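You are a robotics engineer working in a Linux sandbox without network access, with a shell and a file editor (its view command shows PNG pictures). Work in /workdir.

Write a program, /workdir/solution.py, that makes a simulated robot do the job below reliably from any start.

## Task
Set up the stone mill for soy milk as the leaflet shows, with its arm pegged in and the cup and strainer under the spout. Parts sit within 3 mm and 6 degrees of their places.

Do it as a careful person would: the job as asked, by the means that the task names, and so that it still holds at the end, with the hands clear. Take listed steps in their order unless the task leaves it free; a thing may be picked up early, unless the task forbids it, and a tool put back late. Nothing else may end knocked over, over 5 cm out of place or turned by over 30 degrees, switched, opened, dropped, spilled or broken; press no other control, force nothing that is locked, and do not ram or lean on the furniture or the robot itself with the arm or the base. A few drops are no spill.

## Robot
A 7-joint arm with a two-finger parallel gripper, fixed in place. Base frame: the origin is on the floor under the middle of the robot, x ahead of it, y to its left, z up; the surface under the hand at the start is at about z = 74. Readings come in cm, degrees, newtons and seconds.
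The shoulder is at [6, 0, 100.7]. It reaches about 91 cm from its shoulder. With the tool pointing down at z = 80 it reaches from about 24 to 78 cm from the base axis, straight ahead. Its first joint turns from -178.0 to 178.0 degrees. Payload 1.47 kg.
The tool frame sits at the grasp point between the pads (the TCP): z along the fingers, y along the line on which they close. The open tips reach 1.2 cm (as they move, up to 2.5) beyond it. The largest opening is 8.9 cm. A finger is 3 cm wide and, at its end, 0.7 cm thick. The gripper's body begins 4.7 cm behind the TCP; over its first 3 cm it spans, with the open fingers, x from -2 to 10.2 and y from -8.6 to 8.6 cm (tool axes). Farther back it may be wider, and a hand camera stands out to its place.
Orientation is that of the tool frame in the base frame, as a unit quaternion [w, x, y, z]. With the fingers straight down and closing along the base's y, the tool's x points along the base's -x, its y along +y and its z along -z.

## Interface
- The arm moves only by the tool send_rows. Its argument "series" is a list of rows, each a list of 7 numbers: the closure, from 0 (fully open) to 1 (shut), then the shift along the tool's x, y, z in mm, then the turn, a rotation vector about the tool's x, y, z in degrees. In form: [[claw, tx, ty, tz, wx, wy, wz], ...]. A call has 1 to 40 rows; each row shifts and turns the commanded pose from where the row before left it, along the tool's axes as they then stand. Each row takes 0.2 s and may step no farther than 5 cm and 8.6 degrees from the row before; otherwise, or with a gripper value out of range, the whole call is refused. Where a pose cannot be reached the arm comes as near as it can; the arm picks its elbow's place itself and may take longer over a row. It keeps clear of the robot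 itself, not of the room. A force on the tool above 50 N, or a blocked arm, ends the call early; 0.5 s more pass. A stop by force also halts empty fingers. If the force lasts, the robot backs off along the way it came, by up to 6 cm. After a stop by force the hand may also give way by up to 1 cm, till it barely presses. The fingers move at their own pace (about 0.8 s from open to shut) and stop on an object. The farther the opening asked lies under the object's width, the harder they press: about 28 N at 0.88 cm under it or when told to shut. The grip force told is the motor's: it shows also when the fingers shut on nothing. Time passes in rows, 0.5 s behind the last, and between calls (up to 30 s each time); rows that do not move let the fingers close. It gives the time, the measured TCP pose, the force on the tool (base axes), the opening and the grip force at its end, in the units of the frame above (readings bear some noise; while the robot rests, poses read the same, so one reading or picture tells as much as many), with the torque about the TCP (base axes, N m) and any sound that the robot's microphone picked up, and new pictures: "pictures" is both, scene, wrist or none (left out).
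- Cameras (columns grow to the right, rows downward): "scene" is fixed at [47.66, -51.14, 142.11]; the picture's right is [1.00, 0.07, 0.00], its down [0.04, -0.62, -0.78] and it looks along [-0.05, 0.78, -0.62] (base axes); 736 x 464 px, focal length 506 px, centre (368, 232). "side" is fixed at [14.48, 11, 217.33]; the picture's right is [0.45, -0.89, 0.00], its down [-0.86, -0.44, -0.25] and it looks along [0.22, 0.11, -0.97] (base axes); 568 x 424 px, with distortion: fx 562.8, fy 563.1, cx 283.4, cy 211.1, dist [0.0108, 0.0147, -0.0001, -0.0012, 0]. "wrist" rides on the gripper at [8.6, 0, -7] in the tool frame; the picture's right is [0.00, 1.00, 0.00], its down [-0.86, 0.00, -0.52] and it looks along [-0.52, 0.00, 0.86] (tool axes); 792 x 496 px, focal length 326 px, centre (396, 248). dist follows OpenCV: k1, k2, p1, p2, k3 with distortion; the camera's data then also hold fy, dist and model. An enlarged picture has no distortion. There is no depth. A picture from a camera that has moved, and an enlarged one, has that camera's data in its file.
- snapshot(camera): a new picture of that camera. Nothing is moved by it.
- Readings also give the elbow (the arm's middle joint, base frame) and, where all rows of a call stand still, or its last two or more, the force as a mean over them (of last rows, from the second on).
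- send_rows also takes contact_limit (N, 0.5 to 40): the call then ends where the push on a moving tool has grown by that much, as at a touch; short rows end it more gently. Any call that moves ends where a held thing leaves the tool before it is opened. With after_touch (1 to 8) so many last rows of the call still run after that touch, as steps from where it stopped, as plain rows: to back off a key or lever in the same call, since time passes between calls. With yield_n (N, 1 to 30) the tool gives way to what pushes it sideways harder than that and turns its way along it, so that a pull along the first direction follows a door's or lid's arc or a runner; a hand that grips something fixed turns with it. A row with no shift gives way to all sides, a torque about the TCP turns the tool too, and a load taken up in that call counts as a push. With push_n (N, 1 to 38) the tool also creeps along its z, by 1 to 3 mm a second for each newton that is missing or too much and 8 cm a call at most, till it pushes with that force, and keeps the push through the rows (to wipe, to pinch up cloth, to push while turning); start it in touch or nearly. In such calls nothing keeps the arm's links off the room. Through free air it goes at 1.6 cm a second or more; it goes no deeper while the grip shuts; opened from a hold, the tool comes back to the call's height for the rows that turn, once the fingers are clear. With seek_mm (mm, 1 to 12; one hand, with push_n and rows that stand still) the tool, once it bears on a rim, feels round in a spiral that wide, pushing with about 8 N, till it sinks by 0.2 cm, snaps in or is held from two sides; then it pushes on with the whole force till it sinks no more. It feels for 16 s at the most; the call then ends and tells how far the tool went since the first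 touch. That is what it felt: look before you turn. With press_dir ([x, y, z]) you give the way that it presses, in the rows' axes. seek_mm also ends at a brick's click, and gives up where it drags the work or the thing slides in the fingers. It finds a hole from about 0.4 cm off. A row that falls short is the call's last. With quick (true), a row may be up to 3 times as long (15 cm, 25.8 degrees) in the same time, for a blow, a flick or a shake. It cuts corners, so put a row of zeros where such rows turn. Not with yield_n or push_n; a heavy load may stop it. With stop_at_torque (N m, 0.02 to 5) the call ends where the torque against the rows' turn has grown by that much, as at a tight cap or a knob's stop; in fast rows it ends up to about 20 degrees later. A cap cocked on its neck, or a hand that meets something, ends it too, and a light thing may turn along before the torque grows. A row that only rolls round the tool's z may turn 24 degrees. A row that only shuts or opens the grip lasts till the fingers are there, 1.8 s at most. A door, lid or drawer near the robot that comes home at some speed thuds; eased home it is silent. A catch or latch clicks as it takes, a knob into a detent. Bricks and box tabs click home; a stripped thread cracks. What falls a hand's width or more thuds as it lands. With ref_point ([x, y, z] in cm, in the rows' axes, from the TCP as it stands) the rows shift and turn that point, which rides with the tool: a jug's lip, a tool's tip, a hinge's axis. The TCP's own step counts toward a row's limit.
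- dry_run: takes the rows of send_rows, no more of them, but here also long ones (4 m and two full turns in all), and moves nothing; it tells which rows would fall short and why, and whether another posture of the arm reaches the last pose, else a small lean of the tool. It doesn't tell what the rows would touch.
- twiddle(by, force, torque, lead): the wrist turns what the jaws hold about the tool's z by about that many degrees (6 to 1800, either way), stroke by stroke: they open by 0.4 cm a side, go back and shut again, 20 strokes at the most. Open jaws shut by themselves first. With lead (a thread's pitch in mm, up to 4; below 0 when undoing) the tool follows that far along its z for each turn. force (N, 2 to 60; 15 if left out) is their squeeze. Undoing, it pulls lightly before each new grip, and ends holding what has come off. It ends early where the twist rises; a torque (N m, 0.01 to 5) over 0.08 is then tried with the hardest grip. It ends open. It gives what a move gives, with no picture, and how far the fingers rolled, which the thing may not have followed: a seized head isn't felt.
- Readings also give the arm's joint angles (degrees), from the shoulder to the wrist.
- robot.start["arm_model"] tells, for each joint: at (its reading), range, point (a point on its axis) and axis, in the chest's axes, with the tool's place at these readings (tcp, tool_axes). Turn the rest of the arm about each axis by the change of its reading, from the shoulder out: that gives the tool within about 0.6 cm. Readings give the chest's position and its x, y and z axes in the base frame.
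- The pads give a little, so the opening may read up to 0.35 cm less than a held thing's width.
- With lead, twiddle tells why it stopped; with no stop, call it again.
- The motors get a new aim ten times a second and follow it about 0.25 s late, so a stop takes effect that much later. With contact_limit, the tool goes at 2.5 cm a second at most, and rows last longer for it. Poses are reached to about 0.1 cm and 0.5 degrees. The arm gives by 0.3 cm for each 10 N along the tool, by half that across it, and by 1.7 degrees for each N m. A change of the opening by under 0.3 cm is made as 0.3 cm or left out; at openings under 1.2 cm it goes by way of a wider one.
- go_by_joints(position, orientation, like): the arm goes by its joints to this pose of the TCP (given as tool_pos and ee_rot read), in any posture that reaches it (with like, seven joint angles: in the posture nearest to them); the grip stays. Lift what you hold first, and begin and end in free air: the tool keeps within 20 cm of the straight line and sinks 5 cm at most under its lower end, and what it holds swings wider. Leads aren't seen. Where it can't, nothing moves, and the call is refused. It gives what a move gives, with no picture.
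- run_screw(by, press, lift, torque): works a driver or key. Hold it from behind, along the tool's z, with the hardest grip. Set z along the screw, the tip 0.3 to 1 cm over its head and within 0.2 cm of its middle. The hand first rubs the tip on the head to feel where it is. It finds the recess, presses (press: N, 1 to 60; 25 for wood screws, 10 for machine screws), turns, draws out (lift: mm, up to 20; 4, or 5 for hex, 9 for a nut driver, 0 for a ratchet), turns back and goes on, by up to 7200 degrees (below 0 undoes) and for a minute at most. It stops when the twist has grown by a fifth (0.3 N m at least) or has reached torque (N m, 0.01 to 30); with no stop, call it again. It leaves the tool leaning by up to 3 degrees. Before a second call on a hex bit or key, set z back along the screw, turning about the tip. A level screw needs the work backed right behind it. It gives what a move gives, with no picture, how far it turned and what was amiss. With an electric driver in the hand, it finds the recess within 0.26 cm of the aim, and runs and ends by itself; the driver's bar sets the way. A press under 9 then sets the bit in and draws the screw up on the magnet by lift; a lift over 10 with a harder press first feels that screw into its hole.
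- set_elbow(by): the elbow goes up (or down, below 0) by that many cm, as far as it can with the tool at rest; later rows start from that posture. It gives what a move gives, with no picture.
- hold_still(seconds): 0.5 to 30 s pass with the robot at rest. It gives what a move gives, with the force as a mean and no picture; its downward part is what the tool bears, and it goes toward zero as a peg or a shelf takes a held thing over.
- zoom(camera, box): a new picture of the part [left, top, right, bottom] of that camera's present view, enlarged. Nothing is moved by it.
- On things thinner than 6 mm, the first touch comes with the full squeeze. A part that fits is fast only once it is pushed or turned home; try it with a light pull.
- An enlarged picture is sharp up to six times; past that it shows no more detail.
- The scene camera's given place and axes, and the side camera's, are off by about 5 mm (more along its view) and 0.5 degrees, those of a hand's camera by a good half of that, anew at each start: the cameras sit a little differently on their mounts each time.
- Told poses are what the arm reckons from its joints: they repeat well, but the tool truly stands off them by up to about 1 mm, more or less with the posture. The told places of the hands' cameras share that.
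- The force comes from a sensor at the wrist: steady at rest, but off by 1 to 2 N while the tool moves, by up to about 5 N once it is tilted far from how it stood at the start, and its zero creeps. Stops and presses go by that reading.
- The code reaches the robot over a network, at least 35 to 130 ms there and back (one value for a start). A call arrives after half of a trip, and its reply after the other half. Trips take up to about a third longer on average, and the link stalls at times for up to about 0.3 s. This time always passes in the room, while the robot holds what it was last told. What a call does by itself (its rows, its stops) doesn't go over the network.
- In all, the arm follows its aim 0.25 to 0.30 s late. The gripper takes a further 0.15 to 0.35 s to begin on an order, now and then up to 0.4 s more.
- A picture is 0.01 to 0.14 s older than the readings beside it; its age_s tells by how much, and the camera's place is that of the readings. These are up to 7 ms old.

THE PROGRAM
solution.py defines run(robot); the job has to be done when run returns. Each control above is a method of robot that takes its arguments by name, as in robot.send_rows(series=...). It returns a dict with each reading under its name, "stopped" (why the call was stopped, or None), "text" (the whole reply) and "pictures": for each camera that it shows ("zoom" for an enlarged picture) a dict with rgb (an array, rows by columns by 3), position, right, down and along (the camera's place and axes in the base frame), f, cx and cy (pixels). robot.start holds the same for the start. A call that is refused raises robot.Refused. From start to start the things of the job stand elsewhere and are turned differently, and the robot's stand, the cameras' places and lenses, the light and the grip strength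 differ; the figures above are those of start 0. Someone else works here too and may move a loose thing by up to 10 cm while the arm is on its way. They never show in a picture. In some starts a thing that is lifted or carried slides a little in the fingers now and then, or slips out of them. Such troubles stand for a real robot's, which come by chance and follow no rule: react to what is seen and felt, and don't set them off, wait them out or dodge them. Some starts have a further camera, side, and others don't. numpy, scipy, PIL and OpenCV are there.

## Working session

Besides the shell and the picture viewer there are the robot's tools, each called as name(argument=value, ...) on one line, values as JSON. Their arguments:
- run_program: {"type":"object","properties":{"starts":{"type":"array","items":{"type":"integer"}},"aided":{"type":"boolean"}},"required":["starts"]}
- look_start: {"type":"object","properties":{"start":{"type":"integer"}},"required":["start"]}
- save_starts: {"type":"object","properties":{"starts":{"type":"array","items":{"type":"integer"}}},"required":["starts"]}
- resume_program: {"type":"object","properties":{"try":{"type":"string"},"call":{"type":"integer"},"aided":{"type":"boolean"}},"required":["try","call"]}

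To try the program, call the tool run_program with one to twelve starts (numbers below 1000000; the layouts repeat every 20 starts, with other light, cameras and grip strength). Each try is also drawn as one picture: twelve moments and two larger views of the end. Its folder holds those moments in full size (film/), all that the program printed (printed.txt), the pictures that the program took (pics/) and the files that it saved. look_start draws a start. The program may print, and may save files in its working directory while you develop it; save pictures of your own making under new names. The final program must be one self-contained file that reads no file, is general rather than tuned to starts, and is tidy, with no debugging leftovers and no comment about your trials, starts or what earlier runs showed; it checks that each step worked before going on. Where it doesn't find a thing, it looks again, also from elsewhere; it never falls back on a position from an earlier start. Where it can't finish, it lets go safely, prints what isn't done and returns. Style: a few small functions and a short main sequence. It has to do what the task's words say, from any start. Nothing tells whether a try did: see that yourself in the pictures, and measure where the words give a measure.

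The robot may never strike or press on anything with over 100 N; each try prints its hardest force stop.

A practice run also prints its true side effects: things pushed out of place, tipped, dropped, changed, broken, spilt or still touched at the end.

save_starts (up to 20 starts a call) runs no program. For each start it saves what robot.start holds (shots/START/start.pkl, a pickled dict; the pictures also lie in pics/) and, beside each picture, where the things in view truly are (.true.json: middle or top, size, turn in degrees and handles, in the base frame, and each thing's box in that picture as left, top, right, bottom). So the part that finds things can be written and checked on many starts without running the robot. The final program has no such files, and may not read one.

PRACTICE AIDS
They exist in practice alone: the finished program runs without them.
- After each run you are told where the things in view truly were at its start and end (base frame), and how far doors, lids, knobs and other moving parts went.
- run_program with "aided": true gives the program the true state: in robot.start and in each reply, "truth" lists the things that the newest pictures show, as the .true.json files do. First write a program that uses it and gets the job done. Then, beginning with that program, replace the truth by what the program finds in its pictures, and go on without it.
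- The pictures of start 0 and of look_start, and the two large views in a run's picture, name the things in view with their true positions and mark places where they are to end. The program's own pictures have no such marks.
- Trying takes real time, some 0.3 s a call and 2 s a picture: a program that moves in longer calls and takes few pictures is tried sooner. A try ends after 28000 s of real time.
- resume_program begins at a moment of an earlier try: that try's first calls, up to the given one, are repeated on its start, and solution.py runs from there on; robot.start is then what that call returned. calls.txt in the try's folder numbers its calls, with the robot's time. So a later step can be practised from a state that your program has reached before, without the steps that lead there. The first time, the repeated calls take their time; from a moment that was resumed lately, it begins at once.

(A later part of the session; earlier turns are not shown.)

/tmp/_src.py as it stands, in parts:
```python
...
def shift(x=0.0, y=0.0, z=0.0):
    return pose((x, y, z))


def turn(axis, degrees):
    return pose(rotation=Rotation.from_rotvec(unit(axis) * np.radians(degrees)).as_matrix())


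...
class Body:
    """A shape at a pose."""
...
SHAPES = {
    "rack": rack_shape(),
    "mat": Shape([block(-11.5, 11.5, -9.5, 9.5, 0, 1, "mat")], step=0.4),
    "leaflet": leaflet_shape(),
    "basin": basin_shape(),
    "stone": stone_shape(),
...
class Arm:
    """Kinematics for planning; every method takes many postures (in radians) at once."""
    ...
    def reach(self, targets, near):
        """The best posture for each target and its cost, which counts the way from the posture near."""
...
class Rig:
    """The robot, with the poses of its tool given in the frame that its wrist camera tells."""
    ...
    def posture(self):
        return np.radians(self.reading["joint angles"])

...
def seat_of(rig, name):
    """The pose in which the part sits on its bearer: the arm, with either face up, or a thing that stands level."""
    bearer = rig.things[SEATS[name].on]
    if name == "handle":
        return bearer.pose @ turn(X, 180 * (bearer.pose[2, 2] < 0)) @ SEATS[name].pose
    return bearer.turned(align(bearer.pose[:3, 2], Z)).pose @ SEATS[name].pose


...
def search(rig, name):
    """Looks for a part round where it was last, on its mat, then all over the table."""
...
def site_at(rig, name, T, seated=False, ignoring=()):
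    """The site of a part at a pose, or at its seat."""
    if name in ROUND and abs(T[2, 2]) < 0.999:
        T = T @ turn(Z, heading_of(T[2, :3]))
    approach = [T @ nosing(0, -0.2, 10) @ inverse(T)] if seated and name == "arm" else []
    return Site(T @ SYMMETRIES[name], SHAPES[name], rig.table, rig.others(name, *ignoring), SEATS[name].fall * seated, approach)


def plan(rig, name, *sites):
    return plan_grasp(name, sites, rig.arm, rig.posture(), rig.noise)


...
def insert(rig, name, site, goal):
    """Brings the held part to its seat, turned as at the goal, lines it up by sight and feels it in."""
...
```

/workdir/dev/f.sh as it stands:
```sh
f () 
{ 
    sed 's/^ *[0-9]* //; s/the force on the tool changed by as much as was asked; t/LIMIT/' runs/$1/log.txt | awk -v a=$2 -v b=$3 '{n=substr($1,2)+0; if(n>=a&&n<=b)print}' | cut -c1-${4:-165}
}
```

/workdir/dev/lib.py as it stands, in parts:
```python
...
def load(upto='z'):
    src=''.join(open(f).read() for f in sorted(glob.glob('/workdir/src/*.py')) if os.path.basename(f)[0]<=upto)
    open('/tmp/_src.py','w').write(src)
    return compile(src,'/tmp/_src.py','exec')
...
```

```bash
cd /workdir && . dev/f.sh; f 019_start212 165 275 175 | grep -v "swing" | head -120; f 019_start205 425 540 175 | grep -v "glide True\|swing" | head -60
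```

```text
c165  glide True miss [-0.4 -0.8 -0.3] [-0.2 -0.1 -0.1] F [0.0 -0.6 -0.8]
c167  seen arm True col 0.88 edge 0.80 [23.65 38.16 87.66] tilt 169.9 yaw -168.5 | truth[23.8 38.0 87.5] 10 -168.0
c167  held moved [0.1 0.0 -0.1] [-0.0 -0.0 0.0] w 2.61
c167  slide_in
c168   glide True miss [-0.1 0.1 0.4] [0.2 -0.2 -0.0] F [0.4 -0.7 -0.5]
c169   ! send_rows contact_limit | wrist_force: [-0.7, -1.0, -0.5] | stopped in row 13: LIMIT |
c170   glide False miss [-1.7 0.4 -0.1] [0.3 0.2 -0.1] F [-0.3 -0.9 -0.5]
c171   ! send_rows contact_limit | wrist_force: [0.0, -0.7, -0.2] | stopped in row 11: LIMIT |
c172   glide False miss [0.2 0.1 2.6] [0.0 -0.1 0.5] F [-0.1 -0.8 -0.4]
c173   glide True miss [0.2 -0.2 0.3] [-0.3 0.1 -0.2] F [-0.1 -0.4 -0.8]
c174   glide True miss [-0.1 -0.8 0.5] [0.2 0.2 -0.1] F [-0.2 -0.3 -0.9]
c175   glide True miss [0.5 0.1 -0.0] [0.0 -0.2 0.1] F [-1.7 -0.8 2.3]
c176   ! send_rows contact_limit | wrist_force: [-0.1, 0.1, -0.3] | stopped in row 7: LIMITh |
c177   glide False miss [-5.0 -1.2 -0.7] [0.0 0.0 0.1] F [0.2 -0.5 -0.7]
c178   glide True miss [0.5 0.1 0.8] [0.0 0.0 0.0] F [0.2 -0.3 -0.7]
c179  glide True miss [0.7 0.2 -0.1] [-0.2 -0.0 -0.1] F [-0.1 -0.6 -0.6]
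c181  seen arm True col 0.89 edge 0.83 [23.07 38.14 88.08] tilt 168.5 yaw -168.4 | truth[23.2 38.0 87.9] 12 -168.0
c181  held moved [-0.1 -0.0 -0.8] [-0.1 -1.6 -0.0] w 2.61
c183  seen stone True col 0.53 edge 0.62 [33.76 40.31 88.33] tilt 1.1 yaw -168.5 | truth[34.0 40.2 88.3] 0 -168.0
c183  seat moved [-0.3 -0.0 0.4]mm[-0.0 -0.0 0.4]
c184  glide True miss [-0.5 0.5 0.3] [0.1 -0.2 -0.2] F [0.0 -0.4 -0.7]
c186  seen arm True col 0.90 edge 0.82 [23.70 38.21 87.67] tilt 169.8 yaw -168.3 | truth[23.8 38.1 87.5] 10 -168.0
c186  held moved [0.1 0.0 -0.1] [0.0 0.0 0.0] w 2.61
c186  slide_in
c187   glide True miss [0.2 -0.4 0.1] [0.1 -0.2 -0.2] F [0.0 -0.5 -0.2]
c188   ! send_rows contact_limit | wrist_force: [-0.1, -0.8, -0.8] | stopped in row 15: LIMIT |
c189   glide False miss [-0.5 -1.2 -0.5] [0.0 -0.2 0.4] F [-0.2 -0.6 -0.6]
c190   ! send_rows contact_limit | wrist_force: [0.3, -0.3, -0.4] | stopped in row 10: LIMIT |
c191   glide False miss [-0.3 -0.4 2.1] [0.2 0.3 0.3] F [0.3 -0.3 -0.6]
c192   glide True miss [-0.5 -0.6 0.1] [-0.3 -0.2 -0.3] F [-0.4 -0.2 0.5]
c193   glide True miss [0.8 -0.1 0.0] [-0.1 0.1 -0.0] F [-0.3 -0.4 -0.4]
c194   glide True miss [-0.1 0.0 -0.0] [-0.1 0.1 -0.0] F [0.7 -0.5 -0.7]
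c195   ! send_rows contact_limit | wrist_force: [0.1, -0.7, -0.5] | stopped in row 8: LIMITh |
c196   glide False miss [-5.1 -1.4 -0.4] [-0.1 0.1 -0.0] F [0.3 -0.7 -0.3]
c197   glide True miss [0.5 0.6 -0.8] [-0.0 -0.0 0.1] F [-0.1 -0.3 -1.0]
c198  glide True miss [0.1 -0.8 0.5] [0.2 -0.3 -0.1] F [0.3 -0.5 -0.5]
c198  TROUBLE it does not go in
c198 recover arm
c198  set_down
c199   glide True miss [0.1 -0.2 0.3] [0.1 0.0 0.1] F [0.2 -0.7 -0.6]
c205   seen arm True col 0.88 edge 0.83 [-6.40 63.60 76.52] tilt 179.0 yaw 77.4 | truth[-6.4 63.6 76.5] 1 77.0
c205   held moved [-1.2 -0.1 1.9] [-0.0 0.6 -0.1] w 2.61
c206   glide True miss [-0.6 -0.2 0.3] [-0.0 0.4 0.2] F [-0.1 -0.5 -0.1]
c207   ! send_rows contact_limit | wrist_force: [0.2, 0.4, 0.3] | stopped in row 21: LIMIT |
c208   glide False miss [-0.6 0.0 3.7] [-0.1 0.1 -0.2] F [0.3 -0.1 -0.1]
c209   grip 4.2 -> 4.22 0.0 F [0.2 -0.1 -0.4]
c210  survey_mill
c223   seen basin True col 0.76 edge 0.54 [34.68 35.97 79.91] tilt 0.0 yaw -78.9 | truth[34.7 35.9 79.9] 0 -79.0
c223   seen stone True col 0.87 edge 0.53 [34.01 40.29 88.32] tilt 0.1 yaw -168.7 | truth[34.1 40.2 88.3] 0 -168.0
c223   seated stone True [0.19 0.26]  [-0.15 -0.07 -0.08]
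c231 seen arm True col 0.93 edge 0.62 [-6.50 63.68 74.50] tilt 178.1 yaw 76.4 | truth[-6.4 63.6 74.7] 0 77.0
c231 plan arm 2 2.35 g 1.27 w 2.6 gap 0.8 tilt 2 beta 180 at [8.34 0.00 -2.11]
c231 take_hold arm
c232  grip 4.2 -> 4.22 0.1 F [-0.4 -0.1 -0.4]
c235  seen arm True col 0.92 edge 0.62 [-6.50 63.64 74.54] tilt 177.9 yaw 76.4 | truth[-6.4 63.6 74.7] 0 77.0
c236  glide True miss [-0.3 -0.5 0.2] [-0.1 -0.2 -0.2] F [0.1 -0.5 -0.7]
c237  glide True miss [0.0 -0.1 0.2] [0.1 0.3 0.3] F [-0.2 -0.3 -0.3]
c238  glide True miss [-0.5 0.7 -0.2] [-0.2 -0.1 -0.2] F [0.2 -0.8 -0.2]
c239  grip 0 -> 2.61 28.4 F [0.3 -0.9 -0.1]
c239 insert arm
c240  ! send_rows | wrist_force: [-0.2, -0.6, -0.4] | stopped in row 4: the held thing left the tool; the commanded pose is now t |
c241  TROUBLE it has slipped out
c241 recover arm
c241  search arm
c241   survey_parts
c242    glide True miss [0.0 -0.2 0.9] [0.0 0.0 0.0] F [-0.1 -0.7 -0.8]
c250    find arm 1.52 [-6.5 63.7 74.6]
c258   seen arm True col 0.93 edge 0.75 [-6.45 63.73 74.74] tilt 0.1 yaw 75.4 | truth[-6.4 63.6 74.7] 0 76.0
c258  survey_mill
c269   seen basin True col 0.77 edge 0.57 [34.68 35.95 79.90] tilt 0.0 yaw -78.8 | truth[34.7 35.9 79.9] 0 -79.0
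c269   seen stone True col 0.88 edge 0.53 [34.02 40.27 88.29] tilt 0.0 yaw -169.3 | truth[34.1 40.2 88.3] 0 -168.0
c269   seated stone True [0.20 0.38]  [-0.15 -0.05 -0.11]
c269  survey_parts
c434 seen strainer True col 0.79 edge 0.78 [61.56 -6.72 80.32] tilt 0.1 yaw 168.2 | truth[61.7 -6.7 80.3] 0 -177.0
c434 seen cup True col -0.89 edge 0.79 [61.56 -6.73 78.21] tilt 0.2 yaw 3.0 | truth[61.6 -6.8 78.2] 0 121.0
c434 seat moved [0.1 0.1 -0.2]mm[0.0 0.0 -0.0]
c434 seated strainer True [0.03 0.06]  [-0.00 0.00 0.03]
c434 ===== spout
c444 seen spout True col 0.91 edge 0.82 [37.09 -31.72 76.20] tilt 0.4 yaw 127.1 | truth[37.2 -31.8 76.2] 0 127.0
c444 plan spout 2 3.63 g 1.13 w 2.6 gap 0.8 tilt 0 beta 0 at [3.75 0.00 2.80]
c444 take_hold spout
c445  grip 4.2 -> 4.23 0.0 F [-0.2 -0.4 -0.7]
c445  TROUBLE out of reach
c445 recover spout
c445  survey_mill
c458   seen basin True col 0.70 edge 0.60 [52.08 -7.22 79.90] tilt 0.0 yaw 2.8 | truth[52.2 -7.3 79.9] 0 3.0
c458   seen arm True col 0.91 edge 0.74 [48.11 -14.08 87.63] tilt 179.3 yaw -87.6 | truth[48.2 -14.1 87.7] 2 -87.0
c458   seated arm True [0.19 0.98] swivel 0.06 [0.05 -0.07 -0.17]
c458   seen peg True col 0.90 edge 0.75 [47.93 -11.05 89.56] tilt 0.4 yaw -100.3 | truth[48.0 -11.1 89.5] 0 -117.0
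c458   seated peg True [0.12 0.36]  [-0.09 -0.08 -0.01]
c458   seen handle True col 0.90 edge 0.78 [48.28 -17.57 90.52] tilt 1.5 yaw 122.1 | truth[48.4 -17.6 90.6] 2 106.0
c458   seated handle True [0.09 1.30] swivel 0.06 [0.07 0.05 0.00]
c458   seen hopper True col 0.89 edge 0.78 [47.80 -7.35 91.72] tilt 0.2 yaw 78.1 | truth[47.9 -7.4 91.7] 0 -147.0
c458   seated hopper True [0.04 0.22]  [-0.04 0.00 -0.02]
c458   seen strainer True col 0.78 edge 0.80 [61.57 -6.74 80.29] tilt 0.3 yaw 168.2 | truth[61.7 -6.7 80.3] 0 -177.0
c458   seated strainer True [0.01 0.35]  [0.00 -0.01 0.01]
c467 seen spout True col 0.91 edge 0.84 [37.10 -31.75 76.21] tilt 0.4 yaw 127.1 | truth[37.2 -31.8 76.2] 0 127.0
c467 plan spout 2 4.01 g 1.13 w 2.6 gap 0.8 tilt 0 beta 0 at [3.75 0.00 2.80]
c467 take_hold spout
c468  grip 4.2 -> 4.23 0.1 F [0.2 -0.1 -0.6]
c468  TROUBLE out of reach
c468 recover spout
c468  survey_mill
c481   seen basin True col 0.70 edge 0.58 [52.10 -7.22 79.89] tilt 0.0 yaw 2.8 | truth[52.2 -7.3 79.9] 0 3.0
c481   seen arm True col 0.91 edge 0.73 [48.13 -14.09 87.64] tilt 179.6 yaw -87.6 | truth[48.2 -14.1 87.7] 2 -87.0
c481   seated arm True [0.18 0.92] swivel 0.20 [0.06 -0.05 -0.17]
c481   seen peg True col 0.90 edge 0.77 [47.93 -11.05 89.54] tilt 0.5 yaw -100.3 | truth[48.0 -11.1 89.5] 0 -117.0
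c481   seated peg True [0.12 0.52]  [-0.08 -0.08 -0.04]
c481   seen handle True col 0.90 edge 0.77 [48.29 -17.57 90.51] tilt 1.5 yaw 122.1 | truth[48.4 -17.6 90.6] 2 106.0
c481   seated handle True [0.07 1.21] swivel 0.20 [0.06 0.03 -0.02]
c481   seen hopper True col 0.89 edge 0.78 [47.82 -7.35 91.71] tilt 0.2 yaw 78.1 | truth[47.9 -7.4 91.7] 0 -147.0
c481   seated hopper True [0.06 0.17]  [-0.04 0.02 -0.03]
c481   seen strainer True col 0.78 edge 0.78 [61.59 -6.73 80.27] tilt 0.4 yaw 168.2 | truth[61.7 -6.7 80.3] 0 -177.0
c481   seated strainer True [0.03 0.38]  [0.03 -0.00 -0.02]
c481  survey_parts
c489   find spout 1.56 [37.1 -31.7 76.2]
c495 seen spout True col 0.91 edge 0.80 [37.11 -31.75 76.19] tilt 0.2 yaw 127.0 | truth[37.2 -31.8 76.2] 0 127.0
c495 plan spout 2 3.56 g 1.13 w 2.6 gap 0.8 tilt 0 beta 0 at [3.75 0.00 2.80]
c495 take_hold spout
c496  grip 4.2 -> 4.23 0.0 F [-0.4 0.1 -0.1]
c496  TROUBLE out of reach
c496 recover spout
c496  survey_mill
c509   seen basin True col 0.73 edge 0.62 [52.10 -7.23 79.91] tilt 0.0 yaw 2.9 | truth[52.2 -7.3 79.9] 0 3.0
c509   seen arm True col 0.91 edge 0.74 [48.13 -14.06 87.68] tilt 179.6 yaw -87.7 | truth[48.2 -14.1 87.7] 2 -87.0
c509   seated arm True [0.14 1.02] swivel 0.15 [0.03 -0.05 -0.13]
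c509   seen peg True col 0.90 edge 0.73 [47.94 -11.05 89.59] tilt 0.5 yaw -100.3 | truth[48.0 -11.1 89.5] 0 -117.0
c509   seated peg True [0.11 0.47]  [-0.09 -0.07 0.01]
c509   seen handle True col 0.91 edge 0.84 [48.30 -17.55 90.56] tilt 1.5 yaw 122.1 | truth[48.4 -17.6 90.6] 2 106.0
c509   seated handle True [0.07 1.11] swivel 0.15 [0.07 0.02 -0.00]
c509   seen hopper True col 0.89 edge 0.79 [47.82 -7.35 91.76] tilt 0.1 yaw 78.1 | truth[47.9 -7.4 91.7] 0 -147.0
c509   seated hopper True [0.05 0.06]  [-0.04 0.02 0.02]
c509   seen strainer True col 0.79 edge 0.80 [61.59 -6.72 80.31] tilt 0.6 yaw 168.2 | truth[61.7 -6.7 80.3] 0 -177.0
```

```bash
cd /workdir && . dev/f.sh; f 019_start212 128 165 175 | grep -v "swing" | head -60; f 019_start212 276 330 175 | grep -v "swing" | head -60
```

```text
c128 seen arm True col 0.91 edge 0.79 [-6.38 63.62 74.71] tilt 0.1 yaw 77.3 | truth[-6.3 63.5 74.7] 0 77.0
c128 plan arm 2 2.22 g 1.27 w 2.6 gap 0.8 tilt 0 beta 180 at [7.70 0.00 -2.11]
c128 take_hold arm
c129  grip 4.2 -> 4.16 0.1 F [0.3 -0.5 -0.7]
c132  seen arm True col 0.92 edge 0.83 [-6.38 63.61 74.72] tilt 179.8 yaw 77.2 | truth[-6.3 63.5 74.7] 0 77.0
c133  glide True miss [0.8 0.5 -0.5] [-0.2 -0.1 0.1] F [0.0 -0.5 -0.6]
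c134  glide True miss [-0.5 -0.1 0.5] [0.5 0.1 0.1] F [0.4 -0.3 -0.4]
c135  glide True miss [0.1 -0.3 0.2] [-0.0 -0.1 -0.4] F [0.0 -0.4 -0.3]
c136  grip 0 -> 2.61 28.6 F [0.2 -0.7 -0.4]
c136 insert arm
c137  glide True miss [0.2 -0.1 -0.3] [0.2 -0.0 -0.0] F [0.2 -0.3 -0.4]
c143  seen arm True col 0.90 edge 0.80 [23.02 38.28 87.92] tilt 173.8 yaw -168.6 | truth[23.2 38.1 87.8] 6 -168.0
c143  held moved [1.4 0.5 1.6] [0.0 3.8 0.1] w 2.61
c145  seen stone True col 0.51 edge 0.69 [33.75 40.30 88.29] tilt 1.1 yaw -168.5 | truth[33.9 40.1 88.3] 0 -169.0
c145  seat moved [0.8 -0.9 -0.7]mm[-0.0 0.0 -0.0]
c146  glide True miss [-0.4 -0.6 -0.3] [0.2 0.2 -0.1] F [0.1 -0.9 -0.8]
c148  seen arm True col 0.89 edge 0.80 [23.63 38.17 87.61] tilt 170.3 yaw -168.7 | truth[23.8 38.0 87.5] 10 -169.0
c148  held moved [0.1 0.0 -0.2] [0.0 0.1 0.0] w 2.61
c148  slide_in
c149   glide True miss [-0.3 0.5 1.2] [-0.0 -0.2 -0.2] F [0.1 -0.2 -0.8]
c150   ! send_rows contact_limit | wrist_force: [-0.7, -0.7, -0.8] | stopped in row 10: LIMIT |
c151   glide False miss [-2.6 0.4 -0.1] [0.0 -0.2 0.3] F [-0.4 -0.6 -0.5]
c152   ! send_rows contact_limit | wrist_force: [0.1, -0.4, -0.6] | stopped in row 10: LIMIT |
c153   glide False miss [-0.5 0.4 2.9] [0.0 -0.2 0.1] F [0.2 -0.2 -0.8]
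c154   glide True miss [0.2 0.1 0.3] [-0.2 0.2 0.1] F [-1.2 -0.6 1.0]
c155   glide True miss [0.2 0.1 -0.2] [0.1 -0.1 -0.0] F [-0.1 0.1 -0.3]
c156   glide True miss [-0.6 -0.2 -0.2] [0.1 -0.1 -0.0] F [-1.3 -0.1 2.1]
c157   ! send_rows contact_limit | wrist_force: [-0.1, -0.1, 0.2] | stopped in row 7: LIMITh |
c158   glide False miss [-5.7 -1.0 -0.6] [-0.1 0.2 0.1] F [0.2 -0.6 -0.2]
c159   glide True miss [-0.1 0.0 -0.4] [0.0 -0.1 0.1] F [0.1 -0.4 -0.4]
c160  glide True miss [0.3 0.3 -0.0] [0.1 0.3 -0.4] F [-0.1 -0.5 -0.7]
c162  seen arm True col 0.89 edge 0.83 [23.09 38.14 88.05] tilt 168.4 yaw -168.9 | truth[23.2 38.0 87.9] 12 -169.0
c162  held moved [-0.2 -0.0 -0.9] [-0.0 -1.9 0.0] w 2.61
c164  seen stone True col 0.57 edge 0.69 [33.73 40.29 88.29] tilt 1.1 yaw -168.5 | truth[33.9 40.1 88.3] 0 -169.0
c164  seat moved [0.2 0.1 0.0]mm[0.0 0.0 -0.0]
c165  glide True miss [-0.4 -0.8 -0.3] [-0.2 -0.1 -0.1] F [0.0 -0.6 -0.8]
c277   find arm 1.26 [-6.5 63.7 74.7]
c277   find handle 1.72 [19.7 42.3 75.0]
c277   find peg 1.61 [5.8 55.1 75.8]
c285 seen arm True col 0.92 edge 0.70 [-6.46 63.73 74.71] tilt 1.0 yaw 75.4 | truth[-6.4 63.6 74.7] 0 76.0
c285 plan arm 2 2.25 g 1.38 w 2.6 gap 0.8 tilt 15 beta 15 at [7.81 0.00 2.42]
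c285 take_hold arm
c286  grip 4.2 -> 4.22 0.1 F [0.3 -0.1 -1.0]
c291  seen arm True col 0.93 edge 0.79 [-6.45 63.71 74.71] tilt 0.9 yaw 75.4 | truth[-6.4 63.6 74.7] 0 76.0
c292  glide True miss [-0.2 -0.1 -0.0] [0.4 0.0 0.0] F [0.2 -1.0 -0.7]
c293  glide True miss [-0.4 0.0 -0.0] [-0.0 0.2 0.1] F [0.2 -1.0 -1.2]
c294  glide True miss [0.5 -0.1 0.4] [-0.3 -0.2 0.1] F [-0.4 -0.8 -0.9]
c295  grip 0 -> 2.61 27.9 F [-0.1 -0.9 -1.1]
c295 insert arm
c296  glide True miss [0.4 -0.1 0.2] [0.0 0.0 0.0] F [0.5 -0.8 -1.3]
c303  seen arm True col 0.90 edge 0.77 [23.29 38.58 88.03] tilt 10.0 yaw -169.3 | truth[23.3 38.4 87.9] 10 -169.0
c303  held moved [0.0 0.6 -0.1] [0.3 0.1 0.1] w 2.61
c305  seat moved [0.0 0.0 0.0]mm[0.0 0.0 0.0]
c306  glide True miss [-0.1 -0.2 -0.0] [-0.1 0.0 -0.2] F [0.4 -0.5 -1.0]
c308  seen arm True col 0.89 edge 0.80 [23.97 38.38 87.64] tilt 9.9 yaw -169.2 | truth[24.0 38.2 87.6] 10 -169.0
c308  held moved [0.1 -0.1 -0.1] [0.3 0.1 -0.0] w 2.61
c308  slide_in
c309   glide True miss [-0.1 0.2 -0.1] [-0.0 -0.2 -0.0] F [0.1 -0.9 -0.7]
c310   ! send_rows contact_limit | wrist_force: [-1.0, -0.7, -1.3] | stopped in row 14: LIMIT |
c311   glide False miss [-2.1 -0.4 -0.6] [-0.0 -0.2 -0.0] F [-0.6 -0.8 -1.1]
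c312   ! send_rows contact_limit | wrist_force: [-0.6, -0.9, 0.2] | stopped in row 10: LIMIT |
c313   glide False miss [-0.0 -0.1 2.6] [-0.0 -0.3 -0.0] F [-0.4 -0.9 -0.1]
c314   glide True miss [-0.4 -0.7 -0.1] [0.1 0.1 -0.1] F [0.1 -1.0 -0.7]
c315   glide True miss [-0.0 0.9 0.5] [0.0 0.3 -0.2] F [-0.1 -0.7 -1.7]
c316   glide True miss [0.0 1.0 -0.4] [-0.0 0.2 0.1] F [-0.3 -1.7 -0.1]
c317   ! send_rows contact_limit | wrist_force: [-1.0, -0.2, -1.0] | stopped in row 10: LIMIT |
c318   glide False miss [-1.0 0.1 -0.4] [-0.3 -0.3 0.2] F [-0.5 -0.5 -1.1]
c318  square_up
c319   glide True miss [0.0 0.4 0.0] [0.2 0.1 -0.2] F [-1.4 0.3 -1.1]
c320  grip 4.2 -> 4.22 0.0 F [0.0 -0.6 -1.3]
c328 seen arm True col 0.88 edge 0.80 [27.54 38.92 87.70] tilt 0.9 yaw -168.8 | truth[27.6 38.8 87.7] 1 -169.0
c328 seen stone True col 0.66 edge 0.68 [34.02 40.27 88.32] tilt 0.0 yaw -167.7 | truth[34.1 40.2 88.3] 0 -169.0
c328 seat moved [-0.0 -0.3 0.3]mm[0.0 -0.0 -1.2]
c328 seated arm True [0.14 0.93] swivel 0.20 [-0.03 0.08 -0.11]
c328 ===== peg
```

```bash
cd /workdir && python3 - <<'E'
import glob,re
for r in sorted(glob.glob('runs/01[5689]_*')):
    L=open(r+'/log.txt').read().split('\n')
    for i,l in enumerate(L):
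        if l.endswith('slide_in'):
            d=len(l)-len(l.split('slide_in')[0].rstrip()); out=[]
            for m in L[i+1:i+16]:
                if 'glide' in m:
                    a=re.search(r'glide (\w+) miss \[(.*?)\].*F \[(.*?)\]',m); v=[float(x) for x in a[2].split()]; F=[float(x) for x in a[3].split()]
                    out.append(f"{a[1][0]} {(v[0]**2+v[1]**2)**.5:.1f}/{v[2]:.1f} F{(F[0]**2+F[1]**2)**.5:.0f}/{F[2]:.0f}")
                elif '!' not in m and 'TRUTH' not in m: break
            print(r[5:],' | '.join(out[1:7]))
E
grep -l "slipped out" runs/01[3-9]*/log.txt | while read f; do echo $f $(grep -B3 "slipped out" $f | grep -o "! [a-z_]*" ) $(grep -A1 "slipped out" $f | grep -o "recover.*"); done
```

```text
015_start131 F 1.1/-0.6 F1/-1 | T 0.3/1.3 F0/-0 | T 0.2/-0.1 F0/-0 | T 0.6/0.6 F0/-1 | T 0.5/-0.6 F0/0 | T 0.5/-0.1 F0/-1
015_start22 F 1.8/-0.1 F0/0 | T 0.6/0.2 F0/2 | T 0.6/-0.6 F0/0 | T 1.3/-0.1 F1/-1 | T 1.2/0.2 F1/-2 | T 0.2/0.3 F0/-1
015_start33 F 1.6/0.3 F0/-1 | F 0.1/2.1 F0/0 | T 0.7/0.5 F2/1 | T 0.5/0.5 F2/1 | T 0.3/0.1 F2/2 | F 3.4/-0.3 F1/2
015_start37 F 2.2/0.2 F0/0 | T 0.6/0.6 F1/2 | T 0.4/0.2 F1/2 | T 0.6/-0.0 F1/2 | F 10.1/-0.9 F1/1 | T 0.4/-0.8 F1/0
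015_start37 F 2.9/0.5 F0/0 | F 0.2/0.7 F1/1 | T 0.5/0.3 F0/1 | T 0.4/0.3 F1/-0 | T 1.0/0.3 F1/-1 | T 0.3/0.4 F1/-2
015_start44 F 1.5/-0.2 F0/0 | T 0.1/0.9 F0/1 | T 0.3/-1.0 F0/-1 | T 0.6/-0.3 F1/-1 | T 0.3/-0.1 F0/-1 | T 0.4/0.1 F1/-0
015_start65 F 2.5/0.1 F1/-0 | F 0.2/0.7 F1/0 | T 0.3/0.3 F0/0 | T 0.8/0.0 F1/0 | T 1.2/-1.0 F2/0 | T 0.7/-0.1 F2/-2
015_start95 F 2.0/-0.5 F0/-1 | T 0.8/-0.1 F0/0 | T 1.0/-0.6 F2/0 | T 1.1/0.6 F3/-1 | F 11.4/0.3 F0/2 | T 0.6/-0.9 F1/-0
015_start95 F 3.5/-0.4 F1/-0 | T 0.7/0.5 F1/-0 | T 1.1/-0.1 F1/0 | T 1.1/0.6 F1/-1 | T 0.8/0.6 F1/0 | T 1.5/-0.0 F2/1
016_start118 F 39.2/25.2 F3/-1 | F 27.4/30.7 F3/-1 | F 60.4/12.1 F5/-1 | F 55.6/8.1 F6/-1 | F 44.7/17.0 F5/-0 | F 40.0/25.7 F5/-1
016_start118 F 1.8/-0.5 F3/-1 | T 0.6/0.5 F1/1 | T 1.4/-1.0 F3/1 | T 0.8/-0.9 F1/-2 | T 0.2/0.2 F2/-3 | T 0.2/1.0 F2/-3
016_start41 F 3.0/-0.1 F1/-0 | F 0.4/2.0 F0/-0 | T 0.9/-0.5 F0/-0 | T 1.1/0.1 F0/-2 | T 0.8/0.1 F0/-0 | T 1.0/0.2 F3/0
016_start43 F 2.2/0.3 F1/0 | T 0.1/1.2 F1/2 | T 0.8/-0.9 F1/1 | T 0.4/-0.9 F1/-1 | T 0.2/-0.4 F1/-1 | T 0.7/-0.6 F1/-2
016_start46 F 2.3/0.3 F1/-0 | T 0.6/0.7 F0/1 | T 1.3/-1.1 F2/0 | T 0.7/-0.7 F1/-2 | T 1.4/0.5 F1/-2 | T 1.3/0.2 F1/-0
016_start47 F 3.0/-0.6 F0/0 | F 0.6/1.3 F0/0 | T 0.5/0.4 F0/0 | T 0.5/-0.2 F0/1 | T 0.4/-0.2 F0/0 | T 1.0/-0.0 F3/0
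016_start48 F 3.7/-0.6 F0/-0 | T 0.9/0.8 F0/1 | T 1.2/-0.7 F3/1 | T 0.7/0.1 F0/-0 | T 0.8/-0.0 F4/0 | T 1.6/-0.4 F5/-0
016_start49 F 3.4/0.2 F0/-0 | F 0.2/1.2 F0/-0 | T 0.1/1.0 F0/1 | T 0.2/-0.3 F1/2 | T 0.3/-0.8 F0/-0 | T 0.9/-0.2 F3/-2
016_start50 F 2.0/0.4 F0/-1 | T 0.2/0.4 F0/0 | T 0.8/-0.9 F1/-1 | T 0.4/-0.6 F1/-2 | T 0.9/1.5 F1/-1 | T 0.5/0.0 F2/-1
018_start102 F 0.6/-0.6 F1/-0 | F 0.2/1.9 F0/0 | T 0.7/0.2 F1/-1 | T 0.6/0.7 F0/-1 | T 0.4/0.4 F0/-0 | T 0.5/-0.5 F0/-0
018_start104 F 2.4/-1.3 F0/-0 | T 0.2/0.7 F1/2 | T 0.3/-0.2 F2/2 | T 0.6/-0.7 F0/-0 | T 0.5/0.3 F1/-2 | T 0.6/0.0 F2/0
018_start105 F 1.2/1.0 F0/-0 | T 0.8/0.2 F1/2 | T 1.2/0.1 F1/0 | T 0.9/-1.1 F0/-1 | T 0.9/0.1 F1/-2 | T 0.7/0.0 F2/-2
018_start111 F 2.7/-0.1 F1/1 | T 0.9/0.1 F1/2 | T 0.1/-0.6 F1/1 | T 0.3/0.5 F1/1 | T 0.9/0.6 F1/1 | T 1.1/-0.7 F4/3
018_start112 F 3.0/-0.4 F0/-0 | F 0.3/1.8 F0/0 | T 0.1/0.9 F1/2 | T 0.1/0.1 F1/2 | T 0.4/0.1 F0/0 | T 0.4/-0.1 F2/-1
018_start113 F 1.8/0.1 F0/-0 | T 0.8/-0.0 F0/1 | T 0.2/-0.5 F0/1 | T 0.8/-0.5 F1/-1 | T 0.6/1.0 F1/-1 | T 1.0/-0.4 F1/0
018_start113 T 1.8/-1.4 F1/-6
018_start113 T 1.3/0.1 F1/-6
018_start113 T 1.3/2.0 F1/-7
018_start114 F 2.8/0.7 F0/-0 | F 0.9/2.5 F0/1 | T 0.7/0.1 F0/2 | T 0.4/-0.8 F1/2 | T 0.9/-0.6 F1/0 | T 0.6/-0.3 F3/-0
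018_start116 F 0.8/0.3 F0/-0 | F 1.5/0.6 F0/-0 | T 0.7/0.3 F0/1 | T 0.3/-0.2 F0/-0 | T 1.0/-1.0 F0/-0 | T 0.4/-0.7 F1/-2
018_start119 F 3.6/-0.5 F1/-0 | T 1.0/-1.0 F1/1 | T 0.7/0.8 F2/0 | T 0.6/-0.2 F1/0 | T 0.6/0.4 F2/0 | T 0.8/-0.4 F4/0
019_start204 F 1.8/-0.4 F0/0 | T 0.4/0.7 F1/1 | T 0.4/-0.6 F0/-1 | T 1.1/0.3 F0/0 | T 0.3/-0.1 F0/0 | T 0.8/-0.2 F1/-1
019_start205 F 1.6/-0.4 F0/-0 | F 0.2/1.7 F0/-0 | T 0.9/-0.1 F0/0 | T 0.6/-0.0 F1/-1 | T 1.1/-0.4 F0/-0 | T 0.7/0.5 F1/-2
019_start211 F 2.9/-0.1 F1/-0 | T 0.3/-0.6 F1/1 | T 0.1/-0.7 F0/0 | T 0.1/0.6 F1/-0 | T 1.8/-1.0 F3/1 | T 0.8/-0.1 F4/1
019_start212 F 2.6/-0.1 F1/-0 | F 0.6/2.9 F0/-1 | T 0.2/0.3 F1/1 | T 0.2/-0.2 F0/-0 | T 0.6/-0.2 F1/2 | F 5.8/-0.6 F1/-0
019_start212 F 1.7/-0.1 F1/-0 | F 0.2/2.6 F1/-0 | T 0.3/0.3 F0/-1 | T 0.8/0.5 F0/-1 | T 0.5/-0.0 F2/2 | F 5.1/-0.7 F1/-1
019_start212 F 1.3/-0.5 F1/-1 | F 0.5/2.1 F0/-1 | T 0.8/0.1 F0/0 | T 0.8/0.0 F0/-0 | T 0.1/-0.0 F1/-1 | F 5.3/-0.4 F1/-0
019_start212 F 2.1/-0.6 F1/-1 | F 0.1/2.6 F1/-0 | T 0.8/-0.1 F1/-1 | T 0.9/0.5 F1/-2 | T 1.0/-0.4 F2/-0 | F 1.0/-0.4 F1/-1
019_start215 F 2.3/-0.5 F1/0 | T 1.4/0.3 F1/1 | T 0.9/-0.1 F2/2 | T 0.6/0.5 F1/-0 | T 0.9/0.4 F3/1 | T 0.8/-0.1 F3/-1
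019_start216 F 2.1/-0.5 F0/-0 | F 0.5/2.5 F0/0 | T 0.4/0.3 F1/0 | T 0.2/-0.3 F0/1 | T 0.5/-0.2 F0/0 | T 1.0/-0.2 F0/0
019_start217 F 2.5/0.2 F0/-0 | T 0.2/1.7 F0/1 | T 0.8/-0.8 F2/0 | T 0.9/0.0 F1/-0 | T 0.3/0.3 F0/-0 | T 1.1/0.5 F2/-0
019_start219 F 5.1/0.3 F0/0 | T 0.3/0.0 F0/0 | F 4.9/-2.9 F2/0 | T 1.4/-1.6 F0/0 | T 0.1/1.4 F0/0
019_start219 F 1.7/-0.2 F0/-0 | F 0.4/1.7 F0/0 | T 0.7/0.7 F0/1 | T 1.2/-0.4 F2/2 | T 1.2/0.0 F1/0 | T 0.3/0.3 F3/-1
runs/013_start13/log.txt ! send_rows ! send_rows recover arm
runs/013_start2/log.txt ! send_rows recover pivot
runs/015_start33/log.txt ! go_by_joints ! go_by_joints ! send_rows recover pivot recover stone recover peg
runs/016_start40/log.txt ! go_by_joints recover stone
runs/016_start47/log.txt ! go_by_joints recover stone
runs/016_start49/log.txt ! go_by_joints ! go_by_joints ! go_by_joints recover stone recover peg recover handle
runs/016_start50/log.txt ! go_by_joints recover pivot
runs/018_start111/log.txt ! send_rows recover stone
runs/018_start112/log.txt ! hold_still recover arm
runs/018_start113/log.txt ! send_rows recover arm
runs/018_start119/log.txt ! go_by_joints recover arm
runs/019_start202/log.txt ! go_by_joints recover pivot
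runs/019_start212/log.txt ! send_rows recover arm
```

```bash
cd /workdir && sed -n '82,93p;158,168p' runs/019_start202/calls.txt | cut -c1-260; ls runs/019_start202 | grep -v "^[ov][0-9]"; ls runs/019_start202/film
```

```text
82 201.7 s send_rows
83 203.6 s send_rows
84 205.1 s send_rows
85 206.8 s send_rows
86 207.9 s send_rows
87 209.0 s go_by_joints
88 210.4 s go_by_joints
89 212.0 s go_by_joints
90 213.1 s hold_still
91 215.6 s go_by_joints
92 216.7 s hold_still
93 216.7 s zoom
158 332.5 s hold_still
159 332.6 s zoom
160 335.1 s go_by_joints
161 336.9 s go_by_joints
162 337.9 s hold_still
163 338.0 s zoom
164 344.9 s go_by_joints
165 346.3 s go_by_joints
166 347.4 s hold_still
167 347.4 s zoom
168 349.3 s go_by_joints
calls.txt
film
film.png
log.txt
pics
printed.txt
solution.py
state_pivot.pkl
00_0s.png
01_50s.png
02_125s.png
03_194s.png
04_274s.png
05_382s.png
06_485s.png
07_669s.png
08_930s.png
09_1244s.png
10_1380s.png
11_1598s.png
```

```bash
cd /workdir && python3 - <<'E'
import glob,re,collections,numpy as np
S=collections.defaultdict(list)
for r in sorted(glob.glob('runs/01[569]_*')):
    L=open(r+'/log.txt').read().split('\n')
    for i,l in enumerate(L):
        m=re.search(r'c(\d+)( +)seen (\w+) (\w+) col (\S+) edge (\S+) \[(.*?)\].*truth\[(.*?)\]',l)
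        if not m: continue
        ctx=[x for x in L[max(0,i-60):i] if re.search(r'c\d+ {1,%d}\S'%(len(m[2])-1),x)] if len(m[2])>1 else []
        c=ctx[-1].split()[2] if ctx else 'top'
        if c not in('top','search','make_room'): continue
        d=np.linalg.norm(np.array(m[7].split(),float)-np.array(m[8].split(),float))
        if m[3]=='basin': continue
        S[m[3],d<0.9].append((float(m[5]),float(m[6]),m[4],r[5:],m[1]))
for k in sorted(S):
    v=sorted(S[k],reverse=not k[1]); v=[x for x in v if x[2]=='True']
    print(k,len(v),v[:5])
E
python3 - <<'E'
import sys; sys.path.insert(0,'/workdir/dev')
from lib import *
exec(load('z'))
st=pickle.load(open('/workdir/runs/019_start205/state_spout.pkl','rb'))
arm=Arm(st['start']); print(np.degrees(arm.low),np.degrees(arm.high))
T=st['things']['spout']
for roll in 0,180:
  for dz in 0,2,4,6:
    tool=shift(z=dz)@T@shift(3.75,0,2.8)@turn(Y,180)@turn(Z,roll)
    q,c=arm.reach(tool[None],np.zeros(7)); print(roll,dz,np.degrees(q).round(),c)
E
```

```text
('arm', np.False_) 0 []
('arm', np.True_) 99 [(0.66, 0.81, 'True', '019_start216', '136'), (0.66, 0.84, 'True', '019_start204', '165'), (0.69, 0.78, 'True', '019_start204', '158'), (0.73, 0.83, 'True', '015_start33', '280'), (0.73, 0.83, 'True', '019_start202', '462')]
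('cup', np.False_) 1 [(0.4, 0.44, 'True', '015_start33', '568')]
('cup', np.True_) 68 [(-0.91, 0.78, 'True', '019_start211', '396'), (-0.89, 0.77, 'True', '016_start48', '393'), (-0.89, 0.79, 'True', '019_start205', '434'), (-0.89, 0.82, 'True', '016_start118', '455'), (-0.88, 0.88, 'True', '016_start47', '662')]
('handle', np.False_) 0 []
('handle', np.True_) 53 [(0.59, 0.86, 'True', '019_start204', '258'), (0.67, 0.59, 'True', '015_start33', '90'), (0.68, 0.66, 'True', '015_start44', '272'), (0.72, 0.67, 'True', '015_start131', '226'), (0.73, 0.87, 'True', '019_start211', '231')]
('hopper', np.False_) 0 []
('hopper', np.True_) 45 [(0.83, 0.72, 'True', '015_start44', '315'), (0.84, 0.85, 'True', '016_start43', '267'), (0.84, 0.85, 'True', '019_start219', '308'), (0.85, 0.66, 'True', '015_start33', '528'), (0.85, 0.69, 'True', '015_start95', '310')]
('peg', np.False_) 1 [(0.53, 0.42, 'True', '016_start49', '254')]
('peg', np.True_) 83 [(0.82, 0.87, 'True', '016_start47', '446'), (0.87, 0.63, 'True', '016_start47', '494'), (0.87, 0.84, 'True', '016_start49', '444'), (0.88, 0.77, 'True', '016_start50', '311'), (0.89, 0.68, 'True', '015_start33', '473')]
('pivot', np.False_) 14 [(0.48, 0.76, 'True', '019_start202', '373'), (0.32, 0.61, 'True', '019_start202', '492'), (0.26, 0.64, 'True', '019_start202', '447'), (0.03, 0.65, 'True', '019_start202', '698'), (-0.07, 0.64, 'True', '019_start202', '401')]
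('pivot', np.True_) 62 [(0.35, 0.71, 'True', '016_start40', '92'), (0.55, 0.66, 'True', '016_start40', '163'), (0.59, 0.65, 'True', '016_start40', '126'), (0.65, 0.66, 'True', '016_start40', '269'), (0.68, 0.64, 'True', '016_start40', '198')]
('spout', np.True_) 50 [(0.86, 0.79, 'True', '016_start43', '442'), (0.86, 0.8, 'True', '016_start118', '501'), (0.86, 0.83, 'True', '016_start46', '428'), (0.86, 0.85, 'True', '019_start211', '456'), (0.87, 0.86, 'True', '015_start95', '479')]
('stone', np.False_) 1 [(0.7, 0.32, 'True', '015_start33', '205')]
('stone', np.True_) 131 [(0.31, 0.69, 'True', '015_start131', '437'), (0.33, 0.64, 'True', '019_start204', '336'), (0.37, 0.57, 'True', '019_start212', '515'), (0.37, 0.61, 'True', '015_start131', '359'), (0.39, 0.68, 'True', '016_start49', '595')]
('strainer', np.False_) 0 []
('strainer', np.True_) 48 [(0.7, 0.89, 'True', '015_start95', '394'), (0.71, 0.72, 'True', '016_start48', '354'), (0.73, 0.88, 'True', '015_start44', '397'), (0.74, 0.84, 'True', '019_start215', '388'), (0.74, 0.86, 'True', '015_start44', '432')]
[-175. -116. -175.   -3. -175.    0. -175.] [175. 118. 175. 181. 175. 178. 175.]
0 0 [[-45.  10.  -0. 141.   1.  29.   6.]] [0.3248808]
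0 2 [[-45.   6.  -1. 141.   1.  32.   6.]] [0.32497303]
0 4 [[-44.   3.  -1. 141.   1.  36.   7.]] [0.32505854]
0 6 [[-44.   1.  -1. 140.   1.  40.   7.]] [0.32505126]
180 0 [[ -64.   10.   18.  141.   -5.   29. -169.]] [3.53725017]
180 2 [[ -59.    7.   14.  141.   -2.   32. -169.]] [inf]
180 4 [[ -53.    3.    8.  141.    0.   36. -169.]] [inf]
180 6 [[ -48.    1.    2.  140.    1.   40. -169.]] [inf]
```

```bash
cd /workdir && cat dev/lib.py | head -30; python3 - <<'E'
import sys; sys.path.insert(0,'/workdir/dev')
from lib import *
exec(load('z'))
import types
st=pickle.load(open('/workdir/runs/019_start205/state_spout.pkl','rb'))
rig=Rig(types.SimpleNamespace(start=st['start']))
rig.reading={'joint angles':[-30,0,0,100,0,80,0]}
rig.table=st['table']; rig.mounted=st['mounted']; rig.things={k:Body(SHAPES[k],T) for k,T in st['things'].items()}
n='spout'
t=time.time()
lying, seat = site_at(rig, n, rig.things[n].pose), site_at(rig, n, seat_of(rig, n), True)
c,g,p=plan(rig,n,lying,seat); print(c,g,time.time()-t)
for P in p:
  for dz in 0,1,2,4,6:
    q,c=rig.arm.reach((shift(z=dz)@P@g.tool)[None],rig.posture()); print(dz,np.degrees(q).round(),c)
E
```

```text
import os,sys,glob,pickle,json,time
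os.environ['OMP_NUM_THREADS']='1'; os.environ['OPENBLAS_NUM_THREADS']='1'
from PIL import Image
def load(upto='z'):
    src=''.join(open(f).read() for f in sorted(glob.glob('/workdir/src/*.py')) if os.path.basename(f)[0]<=upto)
    open('/tmp/_src.py','w').write(src)
    return compile(src,'/tmp/_src.py','exec')
def start_of(i): return pickle.load(open(f'/workdir/shots/{i}/start.pkl','rb'))
SHORT={'stone mill basin':'basin','brass pivot':'pivot','top millstone':'stone','mill arm':'arm','locking peg':'peg','mill handle':'handle','bean hopper':'hopper','soy milk cup':'cup','pulp strainer':'strainer','bamboo spout':'spout'}
def truth_of(i):
    T={}
    for f in glob.glob(f'/workdir/shots/{i}/pics/*.true.json'):
        for t in json.load(open(f))['things']:
            n=SHORT.get(t['name'],t['name'])
            if 'green' in n: n='left' if t['centre'][2]>74.8 else 'right'
            if 'leaflet' in n: n='leaflet'
            T[n]=t
    return T
def grid(ims,cols,out,size=None,labels=None):
    import cv2,numpy as np
    ims=[np.ascontiguousarray(cv2.resize(i,size,interpolation=cv2.INTER_AREA) if size else i) for i in ims]
    if labels:
        for i,l in zip(ims,labels): cv2.putText(i,str(l),(3,14),0,.5,(255,255,0),1,cv2.LINE_AA)
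    while len(ims)%cols: ims.append(ims[0]*0)
    Image.fromarray(np.vstack([np.hstack(ims[i:i+cols]) for i in range(0,len(ims),cols)])).save(out)
def survey_of(i): return pickle.load(open(glob.glob(f'/workdir/runs/00[78]_start{i}/survey.pkl')[0],'rb'))
DEV='''
def overlay(view,rgb,bodies,others=(),col=(255,0,255)):
    im=(255*(rgb/255.)**.7).astype(np.uint8).copy()
    for b in bodies:
3.8418369950492295 Grasp(cost=np.float64(1.1252541945399475), tool=array([[ 1.00000000e+00,  3.14205362e-12,  3.14205362e-12,
         3.74833333e+00],
       [ 3.14205362e-12, -1.00000000e+00,  0.00000000e+00,
         0.00000000e+00],
       [ 3.14205362e-12,  9.87250098e-24, -1.00000000e+00,
         2.79547553e+00],
       [ 0.00000000e+00,  0.00000000e+00,  0.00000000e+00,
         1.00000000e+00]]), width=np.float64(2.6), gap=0.8) 1.8936820030212402
0 [[ -64.   10.   18.  141.   -5.   29. -169.]] [3.3834578]
1 [[ -62.    8.   16.  141.   -3.   31. -169.]] [inf]
2 [[ -59.    7.   14.  141.   -2.   32. -169.]] [inf]
4 [[ -53.    3.    8.  141.    0.   36. -169.]] [inf]
6 [[ -48.    1.    2.  140.    1.   40. -169.]] [inf]
0 [[ -9.  22.   2. 107.  -1.  51.  -9.]] [0.12711252]
1 [[ -8.  21.   2. 106.  -1.  53. -10.]] [0.12310751]
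2 [[ -8.  20.   1. 106.  -1.  54. -10.]] [0.11907586]
4 [[ -8.  19.   1. 104.  -0.  57. -10.]] [0.11093247]
6 [[ -8.  17.   1. 103.  -0.  60. -10.]] [0.10268135]
```

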